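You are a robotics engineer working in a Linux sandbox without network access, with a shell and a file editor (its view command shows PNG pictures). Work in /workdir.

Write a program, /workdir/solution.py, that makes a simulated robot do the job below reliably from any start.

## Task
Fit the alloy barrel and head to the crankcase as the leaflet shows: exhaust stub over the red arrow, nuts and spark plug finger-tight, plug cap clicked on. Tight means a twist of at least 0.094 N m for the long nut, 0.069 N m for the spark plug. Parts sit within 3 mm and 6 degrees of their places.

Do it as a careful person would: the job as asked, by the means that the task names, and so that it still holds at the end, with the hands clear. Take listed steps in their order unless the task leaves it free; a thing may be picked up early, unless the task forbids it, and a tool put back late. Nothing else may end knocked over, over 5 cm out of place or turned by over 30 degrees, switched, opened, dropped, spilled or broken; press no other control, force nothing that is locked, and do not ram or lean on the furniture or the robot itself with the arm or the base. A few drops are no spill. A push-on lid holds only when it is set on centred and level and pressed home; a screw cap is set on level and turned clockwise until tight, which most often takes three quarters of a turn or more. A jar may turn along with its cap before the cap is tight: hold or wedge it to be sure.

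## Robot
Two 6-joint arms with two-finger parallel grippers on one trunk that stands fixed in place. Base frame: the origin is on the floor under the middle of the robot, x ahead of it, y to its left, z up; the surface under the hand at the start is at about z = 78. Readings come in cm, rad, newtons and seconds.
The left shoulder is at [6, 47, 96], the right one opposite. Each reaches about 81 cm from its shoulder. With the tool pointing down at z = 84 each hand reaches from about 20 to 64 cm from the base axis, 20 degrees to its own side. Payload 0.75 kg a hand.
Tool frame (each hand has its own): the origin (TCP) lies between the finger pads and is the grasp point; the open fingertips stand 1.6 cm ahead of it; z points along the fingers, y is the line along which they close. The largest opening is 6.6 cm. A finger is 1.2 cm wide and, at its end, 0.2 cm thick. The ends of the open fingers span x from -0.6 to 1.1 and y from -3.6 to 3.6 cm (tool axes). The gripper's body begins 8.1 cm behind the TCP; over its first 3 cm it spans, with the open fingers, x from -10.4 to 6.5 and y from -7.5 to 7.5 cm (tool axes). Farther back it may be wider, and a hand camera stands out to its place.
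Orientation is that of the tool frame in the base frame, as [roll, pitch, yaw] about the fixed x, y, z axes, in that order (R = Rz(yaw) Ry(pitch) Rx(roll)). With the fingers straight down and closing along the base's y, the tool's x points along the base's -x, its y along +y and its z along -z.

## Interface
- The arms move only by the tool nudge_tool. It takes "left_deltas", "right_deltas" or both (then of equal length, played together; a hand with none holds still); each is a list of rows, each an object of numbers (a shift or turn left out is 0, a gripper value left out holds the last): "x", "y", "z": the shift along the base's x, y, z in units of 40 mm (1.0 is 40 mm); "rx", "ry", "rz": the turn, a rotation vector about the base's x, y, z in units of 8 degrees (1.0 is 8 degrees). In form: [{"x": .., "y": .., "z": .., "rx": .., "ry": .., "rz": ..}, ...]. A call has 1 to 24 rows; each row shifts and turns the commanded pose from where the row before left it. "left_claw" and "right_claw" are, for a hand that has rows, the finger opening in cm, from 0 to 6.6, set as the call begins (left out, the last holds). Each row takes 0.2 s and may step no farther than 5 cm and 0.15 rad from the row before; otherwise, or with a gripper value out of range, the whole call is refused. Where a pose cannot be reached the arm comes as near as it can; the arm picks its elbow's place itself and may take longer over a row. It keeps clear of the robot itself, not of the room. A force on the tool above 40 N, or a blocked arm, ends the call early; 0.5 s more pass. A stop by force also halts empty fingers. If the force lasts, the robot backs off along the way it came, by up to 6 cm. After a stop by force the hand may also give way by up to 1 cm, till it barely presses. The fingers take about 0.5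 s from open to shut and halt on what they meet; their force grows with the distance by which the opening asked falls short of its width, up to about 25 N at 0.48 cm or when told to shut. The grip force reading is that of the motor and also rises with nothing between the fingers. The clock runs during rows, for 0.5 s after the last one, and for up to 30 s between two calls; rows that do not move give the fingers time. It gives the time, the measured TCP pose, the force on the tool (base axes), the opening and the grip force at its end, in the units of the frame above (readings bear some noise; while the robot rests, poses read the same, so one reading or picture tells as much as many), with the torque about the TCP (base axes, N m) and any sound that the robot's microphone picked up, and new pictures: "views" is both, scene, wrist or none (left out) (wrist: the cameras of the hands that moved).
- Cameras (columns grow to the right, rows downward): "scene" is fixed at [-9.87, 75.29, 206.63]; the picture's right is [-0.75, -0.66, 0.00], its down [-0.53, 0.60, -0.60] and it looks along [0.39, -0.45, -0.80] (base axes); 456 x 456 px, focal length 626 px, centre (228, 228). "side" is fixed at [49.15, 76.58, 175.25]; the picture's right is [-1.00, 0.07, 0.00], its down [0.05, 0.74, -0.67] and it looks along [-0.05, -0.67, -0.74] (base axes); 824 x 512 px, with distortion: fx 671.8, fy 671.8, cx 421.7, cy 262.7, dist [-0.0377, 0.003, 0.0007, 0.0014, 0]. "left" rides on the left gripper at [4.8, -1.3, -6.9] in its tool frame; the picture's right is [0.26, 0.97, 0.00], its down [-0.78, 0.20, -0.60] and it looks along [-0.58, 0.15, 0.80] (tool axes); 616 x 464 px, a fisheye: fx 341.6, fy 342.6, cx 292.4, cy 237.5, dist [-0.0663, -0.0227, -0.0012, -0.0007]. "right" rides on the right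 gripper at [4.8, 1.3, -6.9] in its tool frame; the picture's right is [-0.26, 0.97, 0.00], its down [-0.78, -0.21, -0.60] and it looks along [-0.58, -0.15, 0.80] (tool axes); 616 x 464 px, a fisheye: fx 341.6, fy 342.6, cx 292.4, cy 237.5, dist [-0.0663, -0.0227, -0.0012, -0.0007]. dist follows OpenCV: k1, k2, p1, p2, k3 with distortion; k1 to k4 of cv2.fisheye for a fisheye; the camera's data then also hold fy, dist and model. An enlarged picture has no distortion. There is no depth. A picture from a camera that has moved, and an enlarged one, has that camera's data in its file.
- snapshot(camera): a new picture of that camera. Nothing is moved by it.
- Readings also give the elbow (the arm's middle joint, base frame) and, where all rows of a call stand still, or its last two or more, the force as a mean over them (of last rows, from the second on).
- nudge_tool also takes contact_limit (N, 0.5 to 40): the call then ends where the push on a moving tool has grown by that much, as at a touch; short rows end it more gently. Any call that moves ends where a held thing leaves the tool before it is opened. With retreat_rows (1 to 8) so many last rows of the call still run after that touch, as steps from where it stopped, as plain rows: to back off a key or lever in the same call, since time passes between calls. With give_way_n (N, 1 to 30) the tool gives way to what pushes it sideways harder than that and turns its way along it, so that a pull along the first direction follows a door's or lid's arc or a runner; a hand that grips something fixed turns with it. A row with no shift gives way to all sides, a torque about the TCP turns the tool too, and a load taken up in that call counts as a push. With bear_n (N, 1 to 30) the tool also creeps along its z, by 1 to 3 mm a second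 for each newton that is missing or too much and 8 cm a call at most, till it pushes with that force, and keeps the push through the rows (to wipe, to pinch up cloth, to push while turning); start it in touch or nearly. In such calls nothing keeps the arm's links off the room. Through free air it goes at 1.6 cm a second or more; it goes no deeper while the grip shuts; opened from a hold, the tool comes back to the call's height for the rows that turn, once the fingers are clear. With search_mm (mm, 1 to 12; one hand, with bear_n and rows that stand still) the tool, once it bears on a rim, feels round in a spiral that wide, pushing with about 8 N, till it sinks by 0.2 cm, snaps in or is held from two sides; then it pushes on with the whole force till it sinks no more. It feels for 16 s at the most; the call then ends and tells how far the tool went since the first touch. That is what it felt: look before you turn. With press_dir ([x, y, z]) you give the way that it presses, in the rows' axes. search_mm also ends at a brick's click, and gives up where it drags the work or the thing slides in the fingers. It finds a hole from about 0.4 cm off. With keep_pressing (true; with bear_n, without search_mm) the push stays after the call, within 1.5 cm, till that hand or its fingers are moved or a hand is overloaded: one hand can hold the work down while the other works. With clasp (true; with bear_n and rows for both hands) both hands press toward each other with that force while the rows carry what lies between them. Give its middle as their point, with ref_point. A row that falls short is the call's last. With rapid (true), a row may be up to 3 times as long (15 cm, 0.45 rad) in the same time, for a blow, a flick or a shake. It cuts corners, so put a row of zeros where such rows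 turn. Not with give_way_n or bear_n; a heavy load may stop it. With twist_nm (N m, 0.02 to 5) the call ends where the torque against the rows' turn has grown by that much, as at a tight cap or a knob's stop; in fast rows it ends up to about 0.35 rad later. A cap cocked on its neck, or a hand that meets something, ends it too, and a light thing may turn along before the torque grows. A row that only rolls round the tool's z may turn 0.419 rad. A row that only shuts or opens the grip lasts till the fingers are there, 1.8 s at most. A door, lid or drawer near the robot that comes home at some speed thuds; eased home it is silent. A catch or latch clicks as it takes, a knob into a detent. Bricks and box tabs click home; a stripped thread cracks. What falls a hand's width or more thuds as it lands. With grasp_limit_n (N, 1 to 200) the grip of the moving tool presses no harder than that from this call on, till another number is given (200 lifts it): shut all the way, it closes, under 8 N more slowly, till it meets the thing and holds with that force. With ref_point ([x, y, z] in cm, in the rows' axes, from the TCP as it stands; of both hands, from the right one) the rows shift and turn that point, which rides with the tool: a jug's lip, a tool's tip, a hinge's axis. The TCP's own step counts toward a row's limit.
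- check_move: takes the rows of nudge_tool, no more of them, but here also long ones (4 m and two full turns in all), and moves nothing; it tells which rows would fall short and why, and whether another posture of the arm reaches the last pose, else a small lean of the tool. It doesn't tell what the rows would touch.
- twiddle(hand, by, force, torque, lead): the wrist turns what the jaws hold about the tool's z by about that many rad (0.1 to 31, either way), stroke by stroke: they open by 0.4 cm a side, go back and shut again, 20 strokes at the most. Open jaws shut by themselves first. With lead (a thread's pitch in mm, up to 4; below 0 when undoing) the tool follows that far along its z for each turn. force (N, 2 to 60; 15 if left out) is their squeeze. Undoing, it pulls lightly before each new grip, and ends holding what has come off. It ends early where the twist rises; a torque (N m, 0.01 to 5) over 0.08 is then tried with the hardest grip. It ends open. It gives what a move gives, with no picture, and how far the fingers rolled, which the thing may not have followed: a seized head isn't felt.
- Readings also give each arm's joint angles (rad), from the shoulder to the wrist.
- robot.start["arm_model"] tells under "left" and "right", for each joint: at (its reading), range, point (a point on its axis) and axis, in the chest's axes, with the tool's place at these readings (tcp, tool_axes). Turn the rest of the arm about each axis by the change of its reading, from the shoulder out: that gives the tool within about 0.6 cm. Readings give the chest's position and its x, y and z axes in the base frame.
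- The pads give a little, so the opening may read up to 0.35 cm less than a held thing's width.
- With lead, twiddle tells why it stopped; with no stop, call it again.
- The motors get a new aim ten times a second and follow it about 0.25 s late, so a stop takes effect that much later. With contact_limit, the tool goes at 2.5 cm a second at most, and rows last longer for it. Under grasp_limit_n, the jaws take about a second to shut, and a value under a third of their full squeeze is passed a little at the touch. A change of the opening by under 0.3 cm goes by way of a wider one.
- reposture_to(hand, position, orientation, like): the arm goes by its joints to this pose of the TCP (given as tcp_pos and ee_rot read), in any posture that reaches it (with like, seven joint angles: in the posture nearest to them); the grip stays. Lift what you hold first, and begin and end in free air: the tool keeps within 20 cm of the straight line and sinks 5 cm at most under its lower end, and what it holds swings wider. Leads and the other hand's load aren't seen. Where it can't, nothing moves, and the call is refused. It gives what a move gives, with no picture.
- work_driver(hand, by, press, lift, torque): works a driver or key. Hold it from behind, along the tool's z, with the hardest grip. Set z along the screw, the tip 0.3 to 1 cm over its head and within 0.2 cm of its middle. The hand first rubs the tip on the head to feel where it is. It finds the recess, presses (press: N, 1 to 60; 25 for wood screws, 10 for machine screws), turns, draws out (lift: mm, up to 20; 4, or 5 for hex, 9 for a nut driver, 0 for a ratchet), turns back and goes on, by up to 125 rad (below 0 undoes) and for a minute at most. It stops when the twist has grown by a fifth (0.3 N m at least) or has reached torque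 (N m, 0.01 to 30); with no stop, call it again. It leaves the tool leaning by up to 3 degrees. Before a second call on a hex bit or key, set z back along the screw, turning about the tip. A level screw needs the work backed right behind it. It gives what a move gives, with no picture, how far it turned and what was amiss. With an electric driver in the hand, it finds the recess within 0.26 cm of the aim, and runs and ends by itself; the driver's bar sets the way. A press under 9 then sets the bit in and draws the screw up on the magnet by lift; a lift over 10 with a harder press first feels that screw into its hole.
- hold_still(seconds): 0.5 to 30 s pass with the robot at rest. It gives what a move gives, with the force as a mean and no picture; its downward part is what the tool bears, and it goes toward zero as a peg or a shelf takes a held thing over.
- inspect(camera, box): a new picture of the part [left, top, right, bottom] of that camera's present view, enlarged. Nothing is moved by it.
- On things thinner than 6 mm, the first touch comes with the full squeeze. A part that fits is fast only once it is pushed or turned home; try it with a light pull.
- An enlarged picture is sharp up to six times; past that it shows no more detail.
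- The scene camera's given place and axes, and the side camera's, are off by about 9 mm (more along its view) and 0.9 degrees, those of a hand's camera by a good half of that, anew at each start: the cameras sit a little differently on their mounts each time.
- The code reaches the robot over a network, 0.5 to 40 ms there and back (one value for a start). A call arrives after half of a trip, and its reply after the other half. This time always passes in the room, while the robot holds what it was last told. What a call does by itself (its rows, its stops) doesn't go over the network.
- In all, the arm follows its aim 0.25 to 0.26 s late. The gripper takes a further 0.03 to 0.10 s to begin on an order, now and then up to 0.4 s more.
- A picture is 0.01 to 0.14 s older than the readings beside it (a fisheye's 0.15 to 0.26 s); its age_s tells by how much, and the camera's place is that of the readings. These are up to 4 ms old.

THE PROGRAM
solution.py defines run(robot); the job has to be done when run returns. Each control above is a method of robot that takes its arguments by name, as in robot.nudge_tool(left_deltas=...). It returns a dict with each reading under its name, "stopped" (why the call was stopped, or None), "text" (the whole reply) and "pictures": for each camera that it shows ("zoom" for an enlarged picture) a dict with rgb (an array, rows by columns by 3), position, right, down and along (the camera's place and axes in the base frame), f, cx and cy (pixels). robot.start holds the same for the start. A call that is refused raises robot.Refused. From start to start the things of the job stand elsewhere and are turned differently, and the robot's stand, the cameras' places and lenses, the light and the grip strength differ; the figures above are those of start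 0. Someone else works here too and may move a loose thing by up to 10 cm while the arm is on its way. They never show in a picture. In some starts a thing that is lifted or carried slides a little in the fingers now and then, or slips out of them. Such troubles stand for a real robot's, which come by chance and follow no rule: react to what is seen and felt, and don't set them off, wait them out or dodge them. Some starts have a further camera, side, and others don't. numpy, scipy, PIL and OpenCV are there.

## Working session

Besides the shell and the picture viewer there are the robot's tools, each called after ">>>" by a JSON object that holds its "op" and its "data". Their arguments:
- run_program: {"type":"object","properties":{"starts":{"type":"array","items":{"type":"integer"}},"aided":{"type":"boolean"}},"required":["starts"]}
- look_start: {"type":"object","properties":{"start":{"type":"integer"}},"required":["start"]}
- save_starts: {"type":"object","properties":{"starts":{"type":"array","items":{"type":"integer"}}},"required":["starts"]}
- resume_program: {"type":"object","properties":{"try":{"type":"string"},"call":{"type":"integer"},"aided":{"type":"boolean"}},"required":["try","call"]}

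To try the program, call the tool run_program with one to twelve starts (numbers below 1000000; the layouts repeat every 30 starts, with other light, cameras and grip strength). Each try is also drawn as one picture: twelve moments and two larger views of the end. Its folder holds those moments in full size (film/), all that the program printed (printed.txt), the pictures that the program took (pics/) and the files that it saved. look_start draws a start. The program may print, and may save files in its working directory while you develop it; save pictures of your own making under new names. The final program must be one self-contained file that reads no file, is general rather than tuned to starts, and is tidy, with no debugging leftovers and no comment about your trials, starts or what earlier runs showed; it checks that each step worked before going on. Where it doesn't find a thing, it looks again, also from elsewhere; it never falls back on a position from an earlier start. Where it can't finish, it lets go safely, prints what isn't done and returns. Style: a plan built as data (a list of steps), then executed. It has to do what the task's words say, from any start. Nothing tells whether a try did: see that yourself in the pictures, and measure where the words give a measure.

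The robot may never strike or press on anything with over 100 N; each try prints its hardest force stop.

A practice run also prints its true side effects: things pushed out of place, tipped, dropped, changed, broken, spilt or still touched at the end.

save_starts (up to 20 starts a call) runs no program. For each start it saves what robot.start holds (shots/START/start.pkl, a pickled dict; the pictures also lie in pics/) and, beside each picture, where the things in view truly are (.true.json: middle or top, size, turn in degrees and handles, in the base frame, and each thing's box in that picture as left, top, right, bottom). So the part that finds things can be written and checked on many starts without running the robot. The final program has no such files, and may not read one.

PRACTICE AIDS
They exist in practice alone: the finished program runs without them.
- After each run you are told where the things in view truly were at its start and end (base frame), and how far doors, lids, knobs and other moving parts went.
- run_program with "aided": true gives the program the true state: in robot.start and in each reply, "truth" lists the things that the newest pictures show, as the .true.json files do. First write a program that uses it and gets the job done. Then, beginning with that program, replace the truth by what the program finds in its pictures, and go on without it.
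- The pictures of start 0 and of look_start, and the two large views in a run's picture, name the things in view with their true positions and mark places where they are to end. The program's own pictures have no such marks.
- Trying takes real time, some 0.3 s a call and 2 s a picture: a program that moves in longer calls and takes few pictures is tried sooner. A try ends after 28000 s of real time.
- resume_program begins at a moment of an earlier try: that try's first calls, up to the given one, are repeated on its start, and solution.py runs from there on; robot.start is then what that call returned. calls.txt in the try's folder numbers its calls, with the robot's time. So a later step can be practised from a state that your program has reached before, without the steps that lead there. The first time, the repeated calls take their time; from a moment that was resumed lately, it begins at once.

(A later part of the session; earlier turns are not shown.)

```bash
cd /workdir && cat src/j_hands.py
```

```text
# ---------------------------------------------------------------- handling

CLEAR = 2.5             # how far the fingers, or a load, rise above what they leave
SWING = 0.025           # rad that the crankcase turns per cm drawn, for each cm of lever
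NEAR = 47.3             # from the right shoulder: as far as the hand can work upright on the engine


def strain(q):
    """How awkward a posture is: stretched out, near the wrist's straight line, or much twisted."""
    return (2 * max(0, 0.85 - q[2]) + 2 * max(0, 0.6 - q[4]) + 0.3 * abs(q[3]) + 0.05 * abs(q[5])
            + 2 * max(0, abs(q[5]) - 2.5))


def rise_over(kind, pose, tool):
    """How far the tool must rise from a grasp to be clear of the thing."""
    top = apply(pose, kind.skin)[:, 2].max()
    return top - apply(tool, EZ * TIP)[2] + CLEAR


def foot_gaps(poses, points):
    """The distances of points from the crankcase's foot, for each of its poses."""
    local = np.array([apply(inv(pose), points)[:, :2] for pose in poses])
    return norm(np.maximum(np.abs(local) - FOOT_HALF, 0), axis=2)


def towed(pose, stud, goals):
    """The poses, a centimetre apart, through which the crankcase goes when drawn toward these goals."""
    poses = [pose]
    for goal in goals:
        while norm(goal[:2] - pose[:2, 3]) > 0.6 and len(poses) < 60:
            step, pivot = unit((goal - pose[:3, 3]) * [1, 1, 0]), apply(pose, stud)
            pose = shift(step) @ spun(pose, SWING * np.cross(pivot - pose[:3, 3], step)[2], pivot)
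            poses.append(pose)
    return poses


class Hands:
    """Picks things up, puts them down, and draws the crankcase along."""

    def __init__(self, scene, sight):
        self.scene, self.sight = scene, sight
        self.right = scene.arms[0]
        self.lane = []          # the poses through which the crankcase is still to go

    # -- planning

    def grasps(self, arm, thing, pose, use=TO_CARRY, also=()):
        """The pinches by which an arm can take a thing at a pose, the best first."""
        scene, kind = self.scene, thing.kind
        things = (scene.standing() if thing is scene.engine else scene.standing(thing)) + list(also)
        loose = [other for other in things if other not in (scene.board, thing)]
        numbers = np.flatnonzero(kind.pinches.use == use if use == TO_DRAG else kind.pinches.use >= use)
        tools = pose @ kind.pinches.pose[numbers]
        wrists = tools[:, :3, 3] - HAND_LENGTH * tools[:, :3, 2] - arm.shoulder
        slants = np.abs(tools[:, 2, 1])
        costs = kind.pinches.cost[numbers] + 2 * (tools[:, 2, 2] + slants)
        for miss in thing.misses:
            costs += 1.5 * (np.abs(tools[:, :3, 1] @ miss[:3, 1]) + tools[:, :3, 2] @ miss[:3, 2] > 1.93)
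        likely = (tools[:, 2, 2] < -0.5) & (slants < 0.52) & (norm(wrists, axis=1) < 61.5)
        order = np.argsort(np.where(likely, costs, np.inf), kind="stable")[:likely.sum()]
        for batch in np.split(order, range(40, len(order), 40)):
            ranked = []
            for k in batch[scene.might_fit(arm, tools[batch], kind.pinches.opening[numbers[batch]], things)]:
                pinch, q = kind.holds[numbers[k]], arm.solve(tools[k])
                if q is not None:
                    tight = max(0, 1.2 - scene.clearance(arm, q, pinch.opening, None, loose))
                    ranked.append((costs[k] + strain(q) + 2 * tight + kind.weight * max(0, 0.95 - q[2]), k, pinch))
            for _, k, pinch in sorted(ranked):
                if scene.reach(arm, tools[k], rise_over(kind, pose, tools[k]), pinch.opening, things) is not None:
                    yield pinch

    def gettable(self, thing, pose=None, also=()):
        pose = thing.pose if pose is None else pose
        return any(next(self.grasps(arm, thing, pose, also=also), None) for arm in self.scene.arms)

    def finished(self):
        """The engine as it will stand in the end."""
        return Thing(ENGINE, self.lane[-1] if self.lane else self.scene.engine.pose)

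    def spots(self, arm, thing):
        """Free places where an arm could leave a thing for the right hand, the best first."""
        scene, kind = self.scene, thing.kind
        local = level_grid((-12, -63), (12.1, 24), 1.0, 0.0).reshape(-1, 3)
        inside = (BOARD_HALF - np.abs(local[:, :2])).min(axis=1)
        local[inside < 0, 2] = TABLE - BOARD_TOP
        local = local[((inside > kind.foot + 0.5) | (inside < -min(kind.radius, 5) - 1.5))
                      & (FIXTURES.gap(local) > kind.foot + 0.7)]
        if kind in GASKETS:
            local = np.r_[local, at_height(np.reshape(RISERS, (2, 2, 2)).mean(axis=1), RISER_HEIGHT)]
        points = apply(scene.board.pose, local)
        reach, from_left = (norm((points - other.shoulder)[:, :2], axis=1) for other in scene.arms)
        room = foot_gaps([scene.engine.pose] + self.lane, points).min(axis=0)
        for other in scene.standing(thing, scene.board, scene.engine):
            outline = apply(other.pose, other.kind.skin)[:, :2]
            room = np.minimum(room, cKDTree(outline).query(points[:, :2])[0])
        room -= min(kind.radius, 6)
        costs = (0.03 * norm(points - thing.middle(), axis=1) + 0.3 * np.maximum(0, 5 - room)
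                 + 0.1 * np.maximum(0, -6 - local[:, 0]) + 0.1 * np.maximum(0, reach - 52)
                 + 0.3 * np.maximum(0, 15 - norm((points - self.finished().middle())[:, :2], axis=1))
                 - 1.2 * (local[:, 2] > 0))
        if arm is self.right:
            free = (room > 1.5) & (reach > 30) & (reach < 66)
            costs += 0.2 * np.maximum(0, 82 - from_left)
        else:
            free = (room > 1.5) & (from_left < 75) & (reach < 72)
            costs += 0.3 * np.maximum(0, np.maximum(reach, from_left) - 64)
        costs += kind.weight * (0.03 * local[:, 1] + 0.1 * np.maximum(0, reach - 38))
        return points[free][np.argsort(costs[free])]

    def placing(self, arm, thing, grip, opening, spots, rest, use=None):
        """A pose at one of these spots in which an arm can put a thing down, and from which the right
        hand can take it for a use, if one is named; None if there is no such pose."""
        scene, things = self.scene, self.scene.standing(thing)
        for spot in spots if (rest @ inv(grip))[2, 2] < -0.55 else ():
            yaws = np.arange(0, 360, 15) * DEG if tilt_of(rest) < 1 or use is None else (
                self.right.bearing(spot) + np.arange(-130, -40, 20) * DEG)
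            poses = [flat(*spot, yaw) @ rest for yaw in yaws]
            ranked = [(strain(q), k) for k, q in enumerate(arm.solve(pose @ inv(grip)) for pose in poses)
                      if q is not None]
            for pose in [poses[k] for _, k in sorted(ranked)[:6]]:
                tool = shift(0, 0, 1.2 if thing.kind in GASKETS else 0.6) @ pose @ inv(grip)
                if (scene.reach(arm, tool, rise_over(thing.kind, pose, tool), opening, things) is not None
                        and (use is None or next(self.grasps(self.right, thing, pose, use, [self.finished()]), None))):
                    return pose
        return None

    def setting(self, arm, thing, choice):
        """A pinch among these, and a pose at which the thing can be put down with it: upright if
        that can be done, else lying with its top toward the right shoulder."""
        spots, rests = self.spots(arm, thing), thing.kind.rests
        aims = [(rests[0], TO_MOUNT), (rests[0], TO_STAND)] + [(rest, TO_STAND) for rest in rests[1:]]
        for aim, batch, pinch in itertools.product(aims, (spots[:8:2], spots[8:50:3], spots[50:250:8]), choice):
            pose = self.placing(arm, thing, pinch.grip, pinch.opening, batch, *aim)
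            if pose is not None:
                return pinch, pose
        return None, None

    # -- doing

    @staticmethod
    def missed(thing, how):
        """A setback after which a thing has to be looked for anew."""
        thing.lose()
        return Setback(how)

    def approach(self, arm, thing, pinch):
        """Lowers the fingers round a thing, after a look from just above it; gives the pose aimed at."""
        planned = thing.pose
        rise = rise_over(thing.kind, planned, planned @ pinch.pose)
        arm.jaws(pinch.opening)
        self.scene.go(arm, arm.solve(shift(0, 0, rise) @ planned @ pinch.pose))
        if not self.sight.measure(arm, thing):
            raise self.missed(thing, f"the {thing.kind.name} is not where it was")
        grasp = thing.pose @ pinch.pose
        if max(np.divide(apart(planned, thing.pose), (0.8, 0.3))) > 1 and self.scene.reach(
                arm, grasp, rise, pinch.opening, self.scene.standing(thing)) is None:
            raise Setback(f"the {thing.kind.name} has to be taken in another way")
        thing.misses.append(grasp)
        rise = rise_over(thing.kind, thing.pose, grasp)
        if apart(planned, thing.pose)[1] > 0.5:
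            self.scene.go(arm, arm.solve(shift(0, 0, rise) @ grasp))
        arm.poise(shift(0, 0, rise - CLEAR + 0.5) @ grasp, 0.12, EZ * TIP)
        if arm.sink(grasp[2, 3] - pinch.deeper, 5.0 if pinch.deeper else 7.0) > 0.45 + pinch.deeper:
            arm.lift(rise)
            raise Setback(f"the fingers do not get down round the {thing.kind.name}")
        if pinch.use == TO_MOUNT and not pinch.deeper:
            arm.settle(grasp, 0.08, EZ * TIP, tries=6)
        return grasp

    def pick(self, arm, thing, pinch):
        grasp = self.approach(arm, thing, pinch)
        grip = inv(arm.tool()) @ grasp @ pinch.grip
        arm.jaws(0)
        if not -0.45 < arm.opening - pinch.width < 0.55:
            arm.jaws(pinch.opening)
            arm.lift(rise_over(thing.kind, thing.pose, grasp))
            raise self.missed(thing, f"the fingers missed the {thing.kind.name}")
        centring = (inv(arm.tool()) @ grasp @ shift(EZ * TIP))[1, 3]
        arm.held, arm.grip, arm.pinch = thing, shift(0, -centring, 0) @ grip, pinch
        thing.rest_on(None)
        thing.misses.clear()
        self.sight.calibration.marks.clear()

    def take(self, arm, thing, pinch):
        self.pick(arm, thing, pinch)
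        arm.hoist(CLEAR + 1.5 + 0.5 * thing.kind.weight)
        self.scene.back_off(arm)
        self.check_grip(arm)

    def has_lost(self, arm):
        """Notes, and tells, whether the load has left the fingers."""
        thing = arm.held
        if arm.opening < max(0.4, 0.5 * arm.pinch.width) and thing is not self.scene.engine:
            thing.pose, arm.held = arm.tool() @ arm.grip, None
            thing.lose()
        return arm.held is None

    def check_grip(self, arm):
        """Makes sure that the load is still in the fingers, and sees how it sits there."""
        name = arm.held.kind.name
        if self.has_lost(arm):
            raise Setback(f"the {name} slipped out of the fingers")
        return self.sight.measure_grip(arm)

    def let_go(self, arm, opening):
        arm.held.pose, arm.held = arm.tool() @ arm.grip, None
        arm.jaws(opening)

    def release(self, arm):
        """Opens the fingers and draws them off upward."""
        above = shift(0, 0, rise_over(arm.held.kind, arm.tool() @ arm.grip, arm.tool())) @ arm.tool()
        self.let_go(arm, arm.pinch.opening)
        arm.straight(above, 5.0)

    def place_for(self, arm):
        """A pose near the right arm in which the load can be put down; if need be, just as it hangs."""
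        thing = arm.held
        _, pose = self.setting(arm, thing, [arm.pinch._replace(grip=arm.grip)])
        if pose is None:
            hanging = turn(EY * 160 * DEG) @ arm.grip
            points = apply(hanging, thing.kind.skin)
            rest = shift(*-points[:, :2].mean(axis=0), -points[:, 2].min()) @ hanging
            pose = self.placing(arm, thing, arm.grip, arm.pinch.opening, self.spots(arm, thing)[::5], rest)
        if pose is None:
            raise Setback(f"there is no place to put the {thing.kind.name} down")
        return pose

    def put_down(self, arm):
        """Sets the load down at a free place, which is chosen anew if the load slides on the way."""
        thing = arm.held
        for _ in range(3):
            pose, grip = self.place_for(arm), arm.grip
            self.scene.go(arm, arm.solve(shift(0, 0, CLEAR + 0.5) @ pose @ inv(grip), 0.05))
            self.check_grip(arm)
            if max(np.divide(apart(grip, arm.grip), (1.0, 0.12))) < 1:
                break
        tool = pose @ inv(arm.grip)
        arm.poise(shift(0, 0, 1) @ tool, 0.3, tries=4)
        arm.sink(tool[2, 3] - 0.15, 5.0)
        self.release(arm)
        thing.pose = pose
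        if not self.sight.measure(arm, thing):
            thing.lose()

    def free_hands(self):
        for arm in self.scene.arms:
            if arm.held:
                self.put_down(arm)

    def drags(self, thing):
        """Arms, pinches and shifts by which a gasket can be drawn to where a hand can take it."""
        scene, start = self.scene, thing.middle()
        obstacles = cKDTree(np.concatenate([scene.pegs()] + [
            apply(other.pose, other.kind.skin) for other in scene.standing(thing, scene.board)])[:, :2])
        for arm in scene.nearest_arms(start):
            choice = list(itertools.islice(self.grasps(arm, thing, thing.pose, TO_DRAG), 8))
            for spot in sorted(self.spots(arm, thing), key=lambda spot: norm(spot - start))[:200:2] if choice else ():
                gaps = obstacles.query(np.linspace(start, spot, 15)[:, :2])[0]
                heading = unit((spot - start) * [1, 1, 0])
                if (spot[2] < start[2] and gaps.min() > min(gaps[0] - 0.2, thing.kind.foot)
                        and self.gettable(thing, flat(*spot, yaw_of(thing.pose)))):
                    way = shift(heading * (norm(spot - start) + 2.5))
                    for pinch in choice:
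                        path = arm.line(thing.pose @ pinch.pose, way @ thing.pose @ pinch.pose)
                        if path and all(scene.clearance(arm, q, 0.2, None, scene.standing(thing)) > 0 for q in path):
                            yield arm, pinch, way

    def drag(self, thing, arm, pinch, way):
        """Draws a gasket along, with the fingertips bearing lightly on the board inside it."""
        self.approach(arm, thing, pinch)
        lead = arm.lead()
        arm.lift(-0.7, 3.0)
        arm.straight(way @ arm.tool(), 3.0)
        arm.ease(lead)
        arm.lift(CLEAR + 2)
        thing.pose = way @ thing.pose
        thing.lose()

    def shift_over(self, thing):
        """Takes a thing with either hand, and puts it down within the right arm's reach. Where that
        cannot be done, it moves something that crowds the thing, or the place that both hands reach."""
        scene = self.scene
        drag = None if self.gettable(thing) else next(self.drags(thing), None)
        if drag:
            return self.drag(thing, *drag)
        crowded = scene.board.pose[:3, 3] * [0.95, 0, 1] if self.gettable(thing) else thing.middle()
        others = [other for other in scene.standing(scene.board, scene.engine, thing)
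                  if other.carrier is None and norm(other.middle() - crowded) < 13 + other.kind.radius]
        for mover in [thing] + sorted(others, key=lambda other: norm(other.middle() - crowded)):
            for use, arm in itertools.product((TO_STAND, TO_CARRY), scene.nearest_arms(mover.middle())):
                unlike = {}
                for pinch in itertools.islice(self.grasps(arm, mover, mover.pose, use), 150):
                    unlike.setdefault(tuple((pinch.grip[:3, 2] * 8).round()), pinch)
                pinch, _ = self.setting(arm, mover, list(unlike.values()))
                if pinch:
                    self.take(arm, mover, pinch)
                    return self.put_down(arm)
        raise self.missed(thing, f"neither hand can get at the {thing.kind.name}")

    def fetch(self, thing, usable):
        """Gets a thing into the right hand with a usable grip, moving it about first if need be."""
        for _ in range(10):
            if self.right.held is thing and usable(self.right.grip, self.right.pinch):
                return
            self.free_hands()
            self.sight.find([thing])
            pinch = next((pinch for pinch in self.grasps(self.right, thing, thing.pose, TO_MOUNT)
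                          if usable(pinch.grip, pinch)), None)
            if pinch:
                self.take(self.right, thing, pinch)
            else:
                self.shift_over(thing)
        raise Setback(f"the {thing.kind.name} will not sit well in the fingers")

    # -- the crankcase, which is too heavy to lift

    def leading_stud(self, goal):
        """The stud, in the crankcase's frame, that best faces both a goal and the right arm."""
        back = inv(self.scene.engine.pose)
        heading = unit(apply(back, [goal, self.right.shoulder])[:, :2]).sum(axis=0)
        return np.r_[STUDS[np.argmax(STUDS @ heading)], DECK]

    def within_reach(self):
        return norm((self.scene.engine.middle() - self.right.shoulder)[:2]) < NEAR

    def lanes(self):
        """Ways that bring the crankcase near the right arm, past the board's pegs, with their costs."""
        scene, start = self.scene, self.scene.engine.pose
        here = scene.on_board(start[:3, 3])
        if self.within_reach():
            yield 4 * max(0, 7 - scene.inside_board(start[:3, 3])), [start]
        for local in level_grid((-7.5, -25.5), (6.1, 0), 1.5, 0.0).reshape(-1, 3):
            goal = apply(scene.board.pose, local)
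            if not 36 < norm((goal - self.right.shoulder)[:2]) < NEAR - 1.2 or norm(local - here) < 1.5:
                continue
            for bend in (0, 0.6):
                goals = [apply(scene.board.pose, here + bend * (local - here) * [0.3, 1, 0]), goal]
                poses = towed(start, self.leading_stud(np.mean(goals, axis=0)), goals)
                gaps = foot_gaps(poses, scene.pegs())
                tight = np.maximum(0, np.minimum(gaps[0], 2.5) - gaps.min(axis=0)).max()
                yield len(poses) + 20 * tight + 4 * max(0, 9.5 - scene.inside_board(goal)), poses

    def plan_lane(self):
        """Chooses the crankcase's way; gives the things that it would sweep along or shut in."""
        scene, engine = self.scene, self.scene.engine
        start, parts, options = engine.pose, scene.standing(scene.board, engine), []
        stuck = [thing for thing in parts if not self.gettable(thing)]
        for cost, poses in self.lanes():
            gaps = [foot_gaps(poses, apply(thing.pose, thing.kind.skin)).min(axis=1) for thing in parts]
            swept = [thing for thing, gap in zip(parts, gaps)
                     if gap.min() < min(gap[0] - 0.3, 1.5 + 0.25 * thing.kind.height) or gap[-1] <= 0]
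            options.append((cost + sum(30 if thing in stuck else 6 for thing in swept), poses, swept))
        best = (np.inf, [], [])
        for cost, poses, swept in sorted(options, key=lambda option: option[0])[:60]:
            if cost < best[0]:
                engine.pose = poses[-1]
                cost += 60 * sum(not self.gettable(thing) for thing in stuck)
                best = min(best, (cost, poses, swept), key=lambda option: option[0])
        engine.pose, self.lane = start, best[1]
        if not self.lane:
            raise Setback("the board has no place within the right arm's reach")
        return [thing for thing in parts if thing not in stuck
                and (thing in best[2] or not self.gettable(thing, also=[self.finished()]))]

    def tow(self):
        """Draws the crankcase by a stud, one stroke along its lane."""
        scene, arm, engine = self.scene, self.right, self.scene.engine
        for length in (9, 5, 3):
            poses = self.lane[:length + 1]
            stud = self.leading_stud(poses[-1][:3, 3])
            track = np.array([apply(pose, stud) - apply(poses[0], stud) for pose in poses[1:]])
            for pinch in self.grasps(arm, engine, engine.pose):
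                path = [arm.solve(shift(way) @ engine.pose @ pinch.pose) for way in track]
                if norm(pinch.pose[:2, 3] - stud[:2]) < 2 and all(
                        q is not None and scene.clearance(arm, q, things=scene.standing(engine)) > 0.5 for q in path):
                    return self.stroke(pinch, stud, track, yaw_of(poses[-1] @ inv(poses[0])))
        raise Setback("no stud of the crankcase can be reached")

    def stroke(self, pinch, stud, track, swing):
        """Draws a stud along a track, bearing some of the weight, and more where the foot catches."""
        arm, engine = self.right, self.scene.engine
        self.pick(arm, engine, pinch)
        lead, start = arm.lead(), arm.tool()
        try:
            arm.lift(0.8, 3.0)
            for way in track:
                gone = (arm.tool() - start)[:3, 3]
                up = -0.3 if gone[2] > 0.3 else 0.3 * (norm(arm.force[:2]) > 21 and arm.force[2] > -13)
                arm.straight(shift(*(way - gone)[:2], up) @ arm.tool(), 3.0)
            arm.ease(lead)
        finally:
            self.release(arm)
            pivot = apply(engine.pose, stud)
            level = flat(*pivot, yaw_of(engine.pose) + swing) @ shift(-stud)
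            poses = [spun(level, angle * DEG, pivot) for angle in sorted(range(-42, 43, 7), key=abs)]
            if not self.sight.relocate(arm, engine, poses, False, 1.5):
                engine.lose()

    def draw_near(self):
        """Brings the crankcase to where the right hand can work on it from straight above."""
        self.free_hands()
        for _ in range(24):
            self.sight.find([self.scene.engine] + [part for part in self.scene.parts if part.last is not None])
            in_the_way = self.plan_lane()
            if in_the_way:
                self.shift_over(max(in_the_way, key=lambda thing: thing.kind.size))
            elif len(self.lane) > 1:
                self.tow()
            else:
                self.lane = []
                return
        raise Setback("the crankcase does not come within reach")
```

```bash
cd /workdir && cat src/k_job.py
```

```text
# ---------------------------------------------------------------- fitting the parts

# A part's place: the kind of thing that it goes on and its pose there; how far above that the two
# first meet, and at what height in the part; how far above it the fingers let go.
Seat = collections.namedtuple("Seat", "kind base pose entry mouth release")

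# A way to turn a part: the fingertips' height over its seat and its width there, the twist (N m) that
# ends it, the angle of a stroke, and the most strokes that it is given.
Twirl = collections.namedtuple("Twirl", "height width twist stroke strokes")

ATTEMPTS = 10           # at each step


class Job:
    """The steps of the job; each one can be taken up again from where it has got to."""

    def __init__(self, robot):
        self.robot = robot
        self.right, self.left = Arm(robot, "right"), Arm(robot, "left")
        self.scene = Scene([self.right, self.left])
        self.sight = Sight(self.scene)
        self.hands = Hands(self.scene, self.sight)
        self.site = None        # where the crankcase has been drawn to

    def calibrate(self):
        for arm in self.scene.arms:
            arm.follow([np.r_[arm.q[0], self.scene.home(arm)[1:5], arm.q[5]]])
        self.sight.calibrate()

    def survey(self):
        """Finds the parts; a small one that is hidden now is looked for again when its turn comes."""
        self.sight.search(self.scene.parts, rounds=1)
        self.sight.find([part for part in self.scene.parts if part.kind.radius > 2])
        self.scene.surveyed = True
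        self.sight.search(self.scene.parts, rounds=2)

    def draw_near(self):
        self.hands.draw_near()
        self.right.jaws(FULL_OPENING)
        self.sight.calibration.marks.clear()
        self.sight.find_arrow(self.right)
        for _ in range(5):
            self.sight.sight_mark(self.right, self.scene.engine)
        self.site = self.scene.engine.pose

    def recover(self):
        """After a setback: notes what is lost, frees the hands, and sees whether the engine has moved."""
        scene, engine = self.scene, self.scene.engine
        for arm in scene.arms:
            arm.stay(3)
            thing = None if arm.held and self.hands.has_lost(arm) else arm.held
            if thing is engine or thing and thing.seat and self.gap(thing.seat, arm.tool() @ arm.grip) is not None:
                self.hands.release(arm)
                thing.rest_on(thing.seat and self.base_of(thing.seat))
            elif thing is None and arm.shut:
                arm.jaws(arm.opening + 1.0)
            scene.back_off(arm)
        if scene.surveyed and engine.pose is not None:
            self.sight.follow_engine(self.right)
            if self.site is not None and not scene.mounted() and (
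                    engine.pose is None or apart(self.site, engine.pose)[0] > 1):
                self.draw_near()

    def stand_back(self):
        """Puts down what the hands hold, and takes them away from the work."""
        self.hands.free_hands()
        for arm in self.scene.arms:
            self.scene.back_off(arm)
            self.scene.park(arm)

    def attempt(self, name, action, *arguments):
        """Carries out one step, and takes it up again after setbacks; tells whether it was done."""
        for number in range(ATTEMPTS):
            try:
                if number:
                    self.recover()
                action(self, *arguments)
                return True
            except (Setback, self.robot.Refused) as setback:
                print(f"Setback in '{name}': {setback}")
        return False

    def base_of(self, seat):
        return next(thing for thing in [self.scene.engine] + self.scene.parts if thing.kind is seat.base)

    def part_for(self, seat):
        """The part meant for a seat; of several alike, the nearest that is still free."""
        parts = [thing for thing in self.scene.parts if thing.kind is seat.kind]
        if not any(thing.seat is seat for thing in parts):
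            min((thing for thing in parts if thing.seat is None), key=lambda thing: np.inf if thing.pose is None
                else norm(thing.middle() - self.right.shoulder)).seat = seat
        return next(thing for thing in parts if thing.seat is seat)

    def way_in(self, seat, grip, pinch):
        """Of the turns at which a part fits its seat, the one that suits a grip best; None if none does."""
        scene, ways = self.scene, []
        place = self.base_of(seat).pose @ seat.pose
        for yaw in np.arange(0, 6.2, seat.kind.period if seat.kind.radius > 2 else np.pi / 6):
            tool = place @ flat(0, 0, seat.release + 0.2, yaw) @ inv(grip)
            q = scene.reach(self.right, tool, seat.entry - seat.release + CLEAR, pinch.width + 0.6,
                            scene.standing(self.part_for(seat)))
            if q is not None and pinch.use == TO_MOUNT:
                ways.append((strain(q), yaw))
        return turn(EZ * min(ways)[1]) if ways else None

    def gap(self, seat, pose=None):
        """How far above its seat a part is, if it is started on it; else None."""
        pose = self.part_for(seat).pose if pose is None else pose
        if pose is None or self.base_of(seat).pose is None:
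            return None
        local = inv(self.base_of(seat).pose @ seat.pose) @ pose
        twist = wrap(yaw_of(local), seat.kind.period) if seat.kind.radius > 2 else 0
        on = norm(local[:2, 3]) < 0.45 and tilt_of(local) < 12 * DEG and abs(twist) < 6 * DEG
        return local[2, 3] if on and -0.6 < local[2, 3] < seat.entry - 0.25 else None

    def look_at_seat(self, seat):
        """Looks for a part on or over its seat, from other sides if need be."""
        arm, part, base = self.right, self.part_for(seat), self.base_of(seat)
        place = base.pose @ seat.pose
        yaws = (0, 20, 40) if seat.kind.period == 60 * DEG else (0,)
        poses = [place @ flat(0, 0, z, yaw * DEG)
                 for z in np.linspace(0, seat.entry, int(seat.entry / 1.2) + 2) for yaw in yaws]
        for attempt in range(3):
            if attempt:
                self.sight.face(arm, apply(place, seat.kind.skin), 20, 30, part)
            _, fit = self.sight.refit(arm, part, poses, doubt(place, 0.3, 4, 10, 0.6), 0.5)
            if fit:
                part.pose, gap = fit.pose, self.gap(seat, fit.pose)
                if gap is not None and (gap < 0.3 or seat.kind.radius < 2):
                    part.pose = place @ flat(0, 0, max(gap, 0), yaw_of(inv(place) @ fit.pose))
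                return part.rest_on(base)
        part.lose()

    def locate(self, base):
        """Measures anew where the engine is, and then the thing on it that the next part goes on."""
        engine = self.scene.engine
        _, fit = self.sight.refit(self.right, engine, [engine.pose], doubt(engine.pose, 0.2, 0.3), 0.5)
        if not fit:
            raise Setback("the engine is not where it was")
        engine.pose = fit.pose
        if self.scene.mounted():
            prior = doubt(base.pose, 0.1, 0.1, height=0.01, about=2 * base.kind.middle)
            nuts = [part for part in self.scene.mounted() if part.kind is NUT and part.carrier is base]
            _, fit = self.sight.refit(self.right, base, [base.pose], prior, 0.15, riders=nuts)
            if fit and apart(fit.pose, base.pose)[0] < 0.3:
                base.pose = fit.pose

    def insert(self, seat):
        """Lines the part in the right hand up with its seat, and lowers it till it is on."""
        arm, base = self.right, self.base_of(seat)
        way = self.way_in(seat, arm.grip, arm.pinch)

        def aim(lift):
            return base.pose @ seat.pose @ shift(0, 0, lift) @ way @ inv(arm.grip)

        self.scene.go(arm, arm.solve(aim(seat.entry + CLEAR), 0.05))
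        for _ in range(4):
            arm.sounds.clear()
            self.hands.check_grip(arm)
            self.locate(base)
            arm.poise(aim(seat.entry + 0.4), 0.05, apply(arm.grip, EZ * seat.mouth), 16)
            if arm.sink(aim(max(seat.entry - 1.0, seat.release))[2, 3]) < min(0.5, seat.entry - seat.release - 0.2):
                return self.work_down(aim(seat.release))
            arm.straight(aim(seat.entry + 1.5))
        self.hands.put_down(arm)
        raise Setback(f"the {seat.kind.name} does not go on")

    def work_down(self, goal):
        """Lowers the right hand to a pose, and tries a little to each side where its load catches."""
        for aside in ring(0.18, 5)[[0, 2, 4, 1, 3]]:
            left = self.right.sink(goal[2, 3], 12.0)
            if left < 0.5:
                return
            self.right.settle(shift(*aside, left + 0.5) @ goal, 0.08, self.right.grip[:3, 3], 5)
        self.right.sink(goal[2, 3], 12.0)

    def sits(self, seat, within):
        gap = self.gap(seat)
        return gap is not None and gap < within

    def start_on(self, seat, within):
        """Gets a part onto its seat, where the fingers still hold it, unless it is this near to it already."""
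        part = self.part_for(seat)
        if part.pose is None and part.last is not None and norm((part.last - self.scene.engine.middle())[:2]) < 12:
            self.look_at_seat(seat)
        if self.right.held is part or not self.sits(seat, within):
            self.hands.fetch(part, lambda grip, pinch: self.way_in(seat, grip, pinch) is not None)
            self.insert(seat)

    def confirm(self, seat, within=0.3):
        """Lets go of a part, and makes sure that it sits on its seat."""
        if self.right.held:
            self.hands.release(self.right)
        self.look_at_seat(seat)
        if not self.sits(seat, within):
            raise Setback(f"the {seat.kind.name} is not on its seat")

    def slide_on(self, seat):
        """Puts a part on the studs. A gasket that hangs on them is taken down by the next part."""
        within = seat.entry if seat.kind in GASKETS else 0.3
        self.start_on(seat, within)
        self.confirm(seat, within)

    def click_on(self, seat):
        arm = self.right
        self.start_on(seat, 0.3 if arm.heard("snap") else -1)
        for push in (12.0, 17.0, 22.0):
            if not arm.heard("snap"):
                arm.sink(arm.tool()[2, 3] - 1.0, push)
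        self.confirm(seat)
        if not arm.heard("snap"):
            raise Setback(f"the {seat.kind.name} has not clicked")

    def wind(self, seat, twirl):
        """Turns a part clockwise, stroke by stroke, till it twice resists with a twist; tells whether it did."""
        arm, opening, stops = self.right, twirl.width + 1.0, 0
        rise = seat.kind.height - twirl.height + CLEAR

        def grasp(lift, tool):
            place = self.base_of(seat).pose @ seat.pose @ shift(0, 0, twirl.height + lift)
            return frame(place[:3, 3], -place[:3, 2], tool[:3, 0]) @ inv(SPINDLE)

        if arm.held:
            self.hands.let_go(arm, opening)
            self.part_for(seat).rest_on(self.base_of(seat))
            arm.straight(grasp(0, arm.tool()))
        else:
            arm.jaws(opening)
            self.scene.go(arm, arm.solve(grasp(rise, arm.leaning(self.scene.engine.middle(), 0, -FLAT)), 0.05))
            self.locate(self.base_of(seat))
            arm.poise(grasp(rise - CLEAR + 1, arm.tool()), 0.15, PAD)
            arm.sink(grasp(0, arm.tool())[2, 3])
        for _ in range(twirl.strokes):
            for lift in (0.1, 0.9, 1.7):
                arm.settle(grasp(lift, arm.tool()), 0.25, PAD, 4)
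                if not arm.roll(-twirl.stroke / 2 - arm.q[5], 0.36, 0.25):
                    break
            arm.settle(grasp(0, arm.tool()), 0.1, PAD, 4)
            arm.jaws(0)
            if arm.opening < 0.5:
                raise self.hands.missed(self.part_for(seat), f"the {seat.kind.name} is not on its thread")
            for _ in range(8):
                start = arm.q[5]
                if stops == 2 or start > twirl.stroke / 2 - 0.6:
                    break
                manner = (0.1, min(twirl.twist, 0.13)) if stops else (twirl.stroke / 15.5, twirl.twist)
                stopped = arm.roll(twirl.stroke / 2 - start, *manner)
                stops = stopped * (1 + stops * (arm.q[5] - start < 0.6))
            arm.jaws(opening)
            if stops == 2:
                break
        arm.lift(rise, 5.0)
        return stops == 2

    def screw_on(self, seat, twirl):
        self.start_on(seat, seat.entry)
        self.wind(seat, twirl)
        self.confirm(seat)

    def tighten(self, seat, twirl):
        self.start_on(seat, seat.entry)
        if not self.wind(seat, twirl):
            raise Setback(f"the {seat.kind.name} does not come tight")


FLAT = np.pi / 3
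NUT_SEATS = [Seat(NUT, CRANKCASE, shift(*stud, 19.0), 1.1, 0, 0.5) for stud in STUDS[[0, 2, 1, 3]]]
PLUG_SEAT = Seat(PLUG, HEAD, shift(0, 0, 0.6), 1.2, 0, 0.3)
PLAN = [
    ("learn the errors of the arms", Job.calibrate),
    ("find the parts", Job.survey),
    ("draw the crankcase within reach", Job.draw_near),
    ("fit the base gasket", Job.slide_on, Seat(BASE_GASKET, CRANKCASE, shift(0, 0, 10.8), 9.3, 0, 5.8)),
    ("fit the barrel", Job.slide_on, Seat(BARREL, CRANKCASE, shift(0, 0, 9.7), 9.2, 1.2, 0)),
    ("fit the head gasket", Job.slide_on, Seat(HEAD_GASKET, CRANKCASE, shift(0, 0, 17.7), 2.4, 0, 0.8)),
    ("fit the head", Job.slide_on, Seat(HEAD, CRANKCASE, shift(0, 0, 17.8), 2.3, 0, 0)),
    *[("run a long nut down", Job.screw_on, seat, Twirl(2.3, 1.4, 0.1, 5 * FLAT, 7)) for seat in NUT_SEATS],
    *[("tighten a long nut", Job.tighten, seat, Twirl(2.3, 1.4, twist, 2 * FLAT, 5))
      for twist in (0.09, 0.22) for seat in NUT_SEATS],
    ("screw the spark plug in", Job.screw_on, PLUG_SEAT, Twirl(3.5, 1.0, 0.1, 5 * FLAT, 7)),
    ("tighten the spark plug", Job.tighten, PLUG_SEAT, Twirl(2.2, 1.6, 0.18, 2 * FLAT, 5)),
    ("click the plug cap on", Job.click_on, Seat(CAP, PLUG, shift(0, 0, 3.2), 3.2, 0, 0)),
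    ("take the hands clear", Job.stand_back),
]


def run(robot):
    job = Job(robot)
    for number, step in enumerate(PLAN):
        if not job.attempt(*step):
            job.attempt(*PLAN[-1])
            print("Not done:", "; ".join(name for name, *_ in PLAN[number:-1]))
            return
    print("The top end is fitted.")
```

```bash
cd /workdir && cat src/i_sight.py
```

```text
# ---------------------------------------------------------------- looking

SWEEP = 17.0            # radius of the patch of table that one picture searches
LIKELY = np.array([50.0, 0, BOARD_TOP])     # the middle of where the arms can work


class Sight:
    """Finds things with the hands' cameras, and measures where they are."""

    def __init__(self, scene):
        self.scene = scene
        self.calibration = Calibration(scene.arms)
        self.woods = {}                                 # arm -> the board's tint in its camera
        self.postures = {arm: [arm.q] for arm in scene.arms}    # those calibrated so far

    def screens(self, eye, point, radius, *but):
        """The shapes and poses of what may stand between an eye and a ball round a point."""
        placed = [(thing.kind, thing.pose) for thing in self.scene.standing(self.scene.board, *but)]
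        placed += [(arm.held.kind, arm.tool() @ arm.grip) for arm in self.scene.arms
                   if arm.held and arm.held not in but]
        sight = np.linspace(eye, point, 25)
        screens = [(kind.shape, pose) for kind, pose in placed
                   if norm(sight - apply(pose, kind.middle), axis=1).min() < kind.size + radius]
        if self.scene.board.pose is not None:
            screens.append((WORKPLACE.shape, shift(0, 0, -0.3) @ self.scene.board.pose))
        return screens

    def viewpoints(self, arm, point, near, far, count=12, roll=1.0):
        """Some free postures from which an arm's camera looks down on a point, past the fingers."""
        gaze, found = unit([-0.34, 0.12 * arm.outward, 0.94]), []
        for *angles, distance in self.scene.chance.uniform([-0.4, -roll, -0.5, near],
                                                           [1.2, roll, 0.5, far], (2500, 4)):
            pose = arm.leaning(point, *angles)
            if pose[2, :3] @ gaze < -0.66:
                q = arm.solve(pose @ shift(-arm.eye()[:3, 3] - gaze * distance))
                if (q is not None and abs(q[3]) < 1.2 and q[4] > 0.5 and arm.tool(q)[2, 3] > BOARD_TOP + 11
                        and self.scene.clearance(arm, q) > 3):
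                    found.append(q)
                    if len(found) == count:
                        break
        return found

    def in_view(self, arm, q, points, *but):
        """Which of the points a posture would show in one picture."""
        tool, middle = arm.tool(q), points.mean(axis=0)
        eye = (tool @ arm.eye())[:3, 3]
        shown = norm(np.cross(points - middle, unit(middle - eye)), axis=1) < SWEEP
        for shape, pose in self.screens(eye, middle, SWEEP, *but) + [(fingers(arm.opening), tool)]:
            shown &= ~shape.hides(apply(inv(pose), points), apply(inv(pose), eye), grow=0.2)
        return shown

    def face(self, arm, points, near, far, *but):
        """Takes a camera to where it sees most of these points; tells which they are."""
        postures = self.viewpoints(arm, points.mean(axis=0), near, far)
        if not postures:
            return np.zeros(len(points), bool)
        self.scene.go(arm, max(postures, key=lambda q: self.in_view(arm, q, points, *but).mean()
                               - 0.04 * norm(q - arm.q)))
        return self.in_view(arm, arm.q, points, *but)

    # -- finding

    def ground(self):
        """Points all over where things may be."""
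        if self.scene.board.pose is None:
            return level_grid((30, -45), (72, 45), 3, BOARD_TOP).reshape(-1, 3)
        points = level_grid((-17, -69), (23, 47), 3, 0.3).reshape(-1, 3)
        return apply(self.scene.board.pose, points[WORKPLACE.shape.gap(points + EZ * 2) > 0.4])

    def search(self, wanted, arm=None, slop=0.0, rounds=3):
        """Looks the table over, from where they were last and from new sides, till all are found."""
        for round_number in range(rounds):
            if round_number and self.scene.surveyed:
                self.search_engine([thing for thing in wanted if thing.pose is None and thing.last is not None])
            unseen = self.ground()
            for _ in range(16):
                missing = [thing for thing in wanted if thing.pose is None]
                if not missing or len(unseen) == 0:
                    break
                focus = LIKELY - 40 * EY if missing[0].last is None else missing[0].last
                patches = norm(unseen - unseen[:, None], axis=2) < SWEEP - 2
                patch = np.flatnonzero(patches[np.argmax(patches @ np.exp(-norm(unseen - focus, axis=1) / 30))])
                looker = arm or self.scene.nearest_arms(unseen[patch].mean(axis=0))[0]
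                shown = self.face(looker, unseen[patch], 34, 46)
                view = looker.look(unseen[patch].mean(axis=0), SWEEP + 2) if shown.any() else None
                if view:
                    self.identify(looker, view, missing, slop, round_number > 0)
                unseen = np.delete(unseen, patch[shown] if shown.mean() > 0.2 else patch, axis=0)

    def search_engine(self, missing):
        """Looks for things that have fallen on top of the engine."""
        arm, engine = self.scene.arms[0], self.scene.engine
        for thing in missing if engine.pose is not None else ():
            top = apply(engine.pose, at_height(ring(5, 8), STUD_TOP))
            view = arm.look(top, 7) if self.face(arm, top, 26, 36, engine).any() else None
            if view and thing.kind.radius < 2:
                self.identify(arm, view, [thing], 0.0, True, top[0, 2] - 1.5)
            elif view:
                self.examine(arm, [thing], thing.kind, top.mean(axis=0) + thing.kind.middle, 0.0, True, True)

    def find(self, wanted, arm=None, slop=0.0):
        self.search(wanted, arm, slop)
        for thing in wanted:
            if thing.pose is None:
                raise Setback(f"the {thing.kind.name} is nowhere to be seen")

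    def unexplained(self, arm, view, colour):
        """The pixels of a colour that lie over the free part of the table and on no known thing like it."""
        wood, board = self.woods[arm], self.scene.board.pose
        mask = coloured(view, wood, colour)
        known = view.screens + [(thing.kind.shape, thing.pose) for thing in self.scene.standing(self.scene.board)
                                if colour in ("metal", thing.kind.colour)]
        solids = [apply(pose, solid) for shape, pose in known for solid in shape.solids]
        if board is not None:
            solids += [apply(board, solid) for solid in FIXTURES.solids if solid[:, 2].max() > 2]
            mask &= covered(view, [apply(board, at_height(rectangle(21.5, 60, centre=(2.5, -11)), 0))])
            if colour == "metal":
                mask &= (covered(view, [apply(board, at_height(rectangle(*BOARD_HALF - 0.7), 0))])
                         | (tints(view)[..., 2] > wood[2] - 0.25))
        return mask & (cv2.dilate(covered(view, solids).astype(np.uint8), np.ones((13, 13))) == 0)

    def identify(self, arm, view, missing, slop, thorough, level=BOARD_TOP):
        """Looks at each patch of a picture that might be a missing thing, and goes nearer when in doubt."""
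        doubtful = []
        for kind in sorted({thing.kind for thing in missing}, key=lambda kind: -kind.size):
            for point in blobs(view, self.unexplained(arm, view, kind.colour), kind, level)[:6]:
                fit = self.examine(arm, missing, kind, point, slop, thorough, False)
                if fit and merit(fit) > (0.3 if thorough else 0.45):
                    doubtful.append((-merit(fit), kind, apply(fit.pose, min(1, 2 / kind.height) * kind.middle)))
        for _, kind, point in sorted(doubtful, key=lambda entry: entry[0]):
            if self.unaccounted(missing, kind, point + EZ, point):
                looker = arm if slop else self.scene.nearest_arms(point)[0]
                self.face(looker, point + at_height(ring(kind.radius, 8), 0.3), 22 + kind.size, 36 + kind.size)
                self.examine(looker, missing, kind, point, slop, True, True)

    def unaccounted(self, missing, kind, eye, point):
        """A missing thing of a kind, unless a known one lies on the line of sight to a point."""
        known = [other.middle() for other in self.scene.standing() if other.kind is kind]
        if any(norm(np.cross(point - middle, unit(point - eye))) < 1.2 for middle in known):
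            return None
        return next((thing for thing in missing if thing.kind is kind and thing.pose is None), None)

    def examine(self, arm, missing, kind, point, slop, thorough, near):
        """Notes a missing thing's pose if an enlarged picture of a point shows it; else gives the best fit."""
        thing = self.unaccounted(missing, kind, (arm.tool() @ arm.eye())[:3, 3], point)
        view = thing and arm.look(point + EZ * 6 * (kind is CRANKCASE), 1.2 * kind.size + 1)
        if view is None:
            return None
        fit, leans = self.best_fit(view, thing, point, slop, thorough)
        rival = {BARREL: HEAD, HEAD: BARREL}.get(kind)
        if rival and merit(self.best_fit(view, Thing(rival), point, slop, False)[0]) > merit(fit):
            return None
        if not self.convinces(arm, view, kind, fit) or leans and not near:
            return fit
        thing.pose = fit.pose if slop else self.scene.settled(kind, fit.pose)
        return None

    def best_fit(self, view, thing, point, slop, thorough):
        """The best fit of a thing near a point, however it rests; tells also whether it leans."""
        kind, levels = thing.kind, self.scene.levels(thing.kind, point)
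        screens = self.screens(view.pose[:3, 3], point, kind.size, thing)
        fit = recognise(view, kind, point, levels, slop, screens)
        if merit(fit) < 0.85 and (thorough or not slop and abs(self.scene.inside_board(point)) < kind.size + 1):
            leaning = recognise(view, kind, point, levels, slop, screens, leaning=True)
            if worth(leaning) > worth(fit) + 0.12:
                return leaning, True
        return fit, False

    def convinces(self, arm, view, kind, fit):
        """Whether most of a fitted thing is in view, lies on edges, has its colour and has room there."""
        whole = len(kind.shape.outline(apply(inv(fit.pose), view.pose[:3, 3]))[0])
        patch = covered(view, [apply(fit.pose, solid) for solid in kind.shape.solids])
        sunk = self.scene.board.pose is not None and kind.radius < 2 and WORKPLACE.shape.gap(
            self.scene.on_board(apply(fit.pose, [kind.middle])))[0] < 0.25
        return (merit(fit) > kind.fair and fit.count > 0.5 * whole and not sunk
                and coloured(view, self.woods[arm], kind.colour)[patch].mean() > 0.15)

    def find_arrow(self, arm):
        """Turns the crankcase's pose, which looks alike after half a turn, so that -y is the arrow's side."""
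        engine = self.scene.engine
        for side in (-1, 1) * 3:
            patch = apply(engine.pose, at_height(ring(0.3, 8, (0, 5.35 * side)), PLATE_TOP + 0.25))
            view = arm.look(patch, 3) if self.face(arm, patch, 28, 42).all() else None
            for colour, arrow_side in (("red", side), ("blue", -side)) if view else ():
                if from_above(view, coloured(view, self.woods[arm], colour), patch[None]).mean() > 0.7:
                    engine.pose = engine.pose @ turn(EZ * np.pi * (arrow_side > 0))
                    return
        raise Setback("the red arrow is not to be seen")

    # -- measuring

    def refit(self, arm, thing, poses, prior, reach, riders=None, **manner):
        """Takes a picture of where a thing should be; gives it, and the fit if that is good. The
        crankcase is fitted with these riders, or else with all that is on it."""
        if riders is None:
            riders = self.scene.mounted() if thing is self.scene.engine else []
        kind = self.scene.assembly(thing, riders) if riders else thing.kind
        view = arm.look(apply(poses[0], kind.skin), reach + 0.3)
        if view is None:
            return None, None
        screens = self.screens(view.pose[:3, 3], apply(poses[0], kind.middle), kind.size, thing, *riders)
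        fit = refit(view, kind, poses, prior, reach, screens, **manner)
        return view, fit if merit(fit) > kind.fair - 0.08 and fit.count > 35 else None

    def relocate(self, arm, thing, poses, settled, reach):
        """Finds a standing thing anew near one of some poses; tells whether it could."""
        kind = thing.kind
        view, fit = self.refit(arm, thing, poses, resting_doubt(kind, poses[0], 0.1, settled), reach,
                               leaning=not settled)
        if view and kind is not CRANKCASE and thing.carrier is None and not (fit and merit(fit) > 0.78):
            other, _ = self.best_fit(view, thing, thing.middle(), 0.0, True)
            if self.convinces(arm, view, kind, other) and not (fit and worth(fit) > worth(other) - 0.1):
                fit = other
        if fit:
            thing.pose = self.scene.settled(kind, fit.pose)
        return fit is not None

    def measure(self, arm, thing, reach=1.0):
        """Tells whether a thing is still about in its place, and notes where exactly."""
        pose = thing.pose
        twists = [0, 10, -10, 25, -25] if thing.kind.period or tilt_of(pose) > 0.3 else [0]
        return self.relocate(arm, thing, [spun(pose, twist * DEG, thing.middle()) for twist in twists],
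                             self.scene.settled(thing.kind, pose) is not pose, reach)

    def follow_engine(self, arm):
        """Looks from farther off where the engine stands now."""
        engine = self.scene.engine
        for reach in (1.0, 5.0, 11.0, 11.0):
            self.face(arm, apply(engine.pose, CRANKCASE.skin), 30 + reach, 40 + reach, engine, *self.scene.mounted())
            if self.measure(arm, engine, reach):
                return
        if self.scene.mounted():
            raise Setback("the engine is not to be seen")
        engine.lose()

    def measure_grip(self, arm):
        """Finds how a thing sits in the fingers; tells whether it could."""
        pinch = shift(0.2, 0, TIP - 0.2)
        slips = itertools.product((0, 10, -10, 22, -22, 38, -38), (0, 13, -13, 28, -28))
        poses = [arm.tool() @ pinch @ turn(EY * pitch * DEG) @ inv(pinch) @ arm.grip @ turn(EZ * twist * DEG)
                 for pitch, twist in sorted(slips, key=lambda slip: norm(slip, 1))[:23]]
        prior = doubt(LYING @ arm.grip, 0.4, 5, 8, 0.15, apply(inv(arm.grip), pinch[:3, 3]))
        _, fit = self.refit(arm, arm.held, poses, prior, 0.8, level=False)
        if fit:
            arm.grip = inv(arm.tool()) @ fit.pose
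        return fit is not None

    # -- calibrating

    def sight_fingers(self, arm):
        """Learns how the camera sits on the hand from how it sees the fingers."""
        for opening in (2.0, 6.0):
            arm.jaws(opening)
            view, shape, fits = arm.look(apply(arm.tool(), [0.4, 0, 1]), 4.5), fingers(arm.opening), []
            view.pose, view.screens = arm.eye(), []
            for depth in (-1, -0.5, 0, 0.5, 1):
                pose, _ = slide_onto(view, shape, shift(depth * view.pose[:3, 2]), 1.6, 0.06)
                fit = fit_shape([view], shape, pose, doubt(pose, 0.5, 0.6), 0.2)
                fits.append(fit_shape([view], shape, fit.pose, doubt(pose, 0.5, 0.6), 0.06))
            if max(map(merit, fits)) < 0.68:
                return False
            self.calibration.note(arm, view, max(fits, key=merit))
            self.calibration.solve()
        return True

    def sight_mark(self, arm, thing):
        """Learns from how a thing looks from a posture unlike the earlier ones; tells whether it was seen."""
        done, calibration = self.postures[arm], self.calibration
        postures = self.viewpoints(arm, apply(thing.pose, 0.6 * thing.kind.middle), 26, 45, 40, roll=2.9)
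        if not postures:
            return False
        self.scene.go(arm, max(postures, key=lambda q: norm((q - done) * [3, 3, 3, 1.5, 1.5, 1], axis=1).min()))
        reach = 5.0 if len(done) < 5 or not calibration.has_seen(arm, thing) else 1.5
        poses = [thing.pose @ pose_of(self.scene.chance.normal(0, [0.4] * 3 + [2 * DEG] * 3) * min(k, 1))
                 for k in range(6)]
        view, fit = self.refit(arm, thing, poses, doubt(thing.pose, 2, 5), reach, level=False)
        if fit and merit(fit) > thing.kind.fair and fit.count > 80:
            done.append(arm.q)
            calibration.note(arm, view, fit, thing)
            calibration.solve()
        return fit is not None

    def overview(self, arm):
        """A wide picture of an arm's half of the table."""
        middle = LIKELY + [-3, 13 * arm.outward - 4, 0]
        self.face(arm, middle + at_height(ring(12, 12), 0), 44, 52)
        view = arm.look(middle, 32)
        if view is None:
            raise Setback("the table is out of view")
        self.woods[arm] = wood_tint(view)
        return view

    def calibrate(self):
        """Learns the errors of both arms' readings, and finds the board."""
        scene = self.scene
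        gaskets = [thing for thing in scene.parts if thing.kind in GASKETS]
        right, left = scene.arms
        for arm, marks, shared in ((left, gaskets, []), (right, [scene.engine], gaskets[:1])):
            arm.jaws(FULL_OPENING)
            self.identify(arm, self.overview(arm), [mark for mark in marks if mark.pose is None], 3.0, False)
            self.find(marks, arm, slop=3.0)
            fingers_seen = self.sight_fingers(arm)
            for number in range(24):
                count = len(self.postures[arm])
                if count > 10 and fingers_seen:
                    break
                choice = marks + shared * (count > 5)
                mark = choice[number % len(choice)]
                if not self.sight_mark(arm, mark) and not self.sight_mark(arm, mark) and mark in marks:
                    mark.lose()
                    self.calibration.marks.pop(mark, None)
                    self.find([mark], arm, slop=3.0)
                fingers_seen = fingers_seen or self.sight_fingers(arm)
            else:
                raise Setback(f"the {arm.side} arm's errors could not be learnt")
        views = [self.overview(arm) for arm in scene.arms]
        scene.board.pose = find_board(views, [self.woods[arm] for arm in scene.arms])
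        if scene.board.pose is None:
            raise Setback("the parts board is not to be seen")
```

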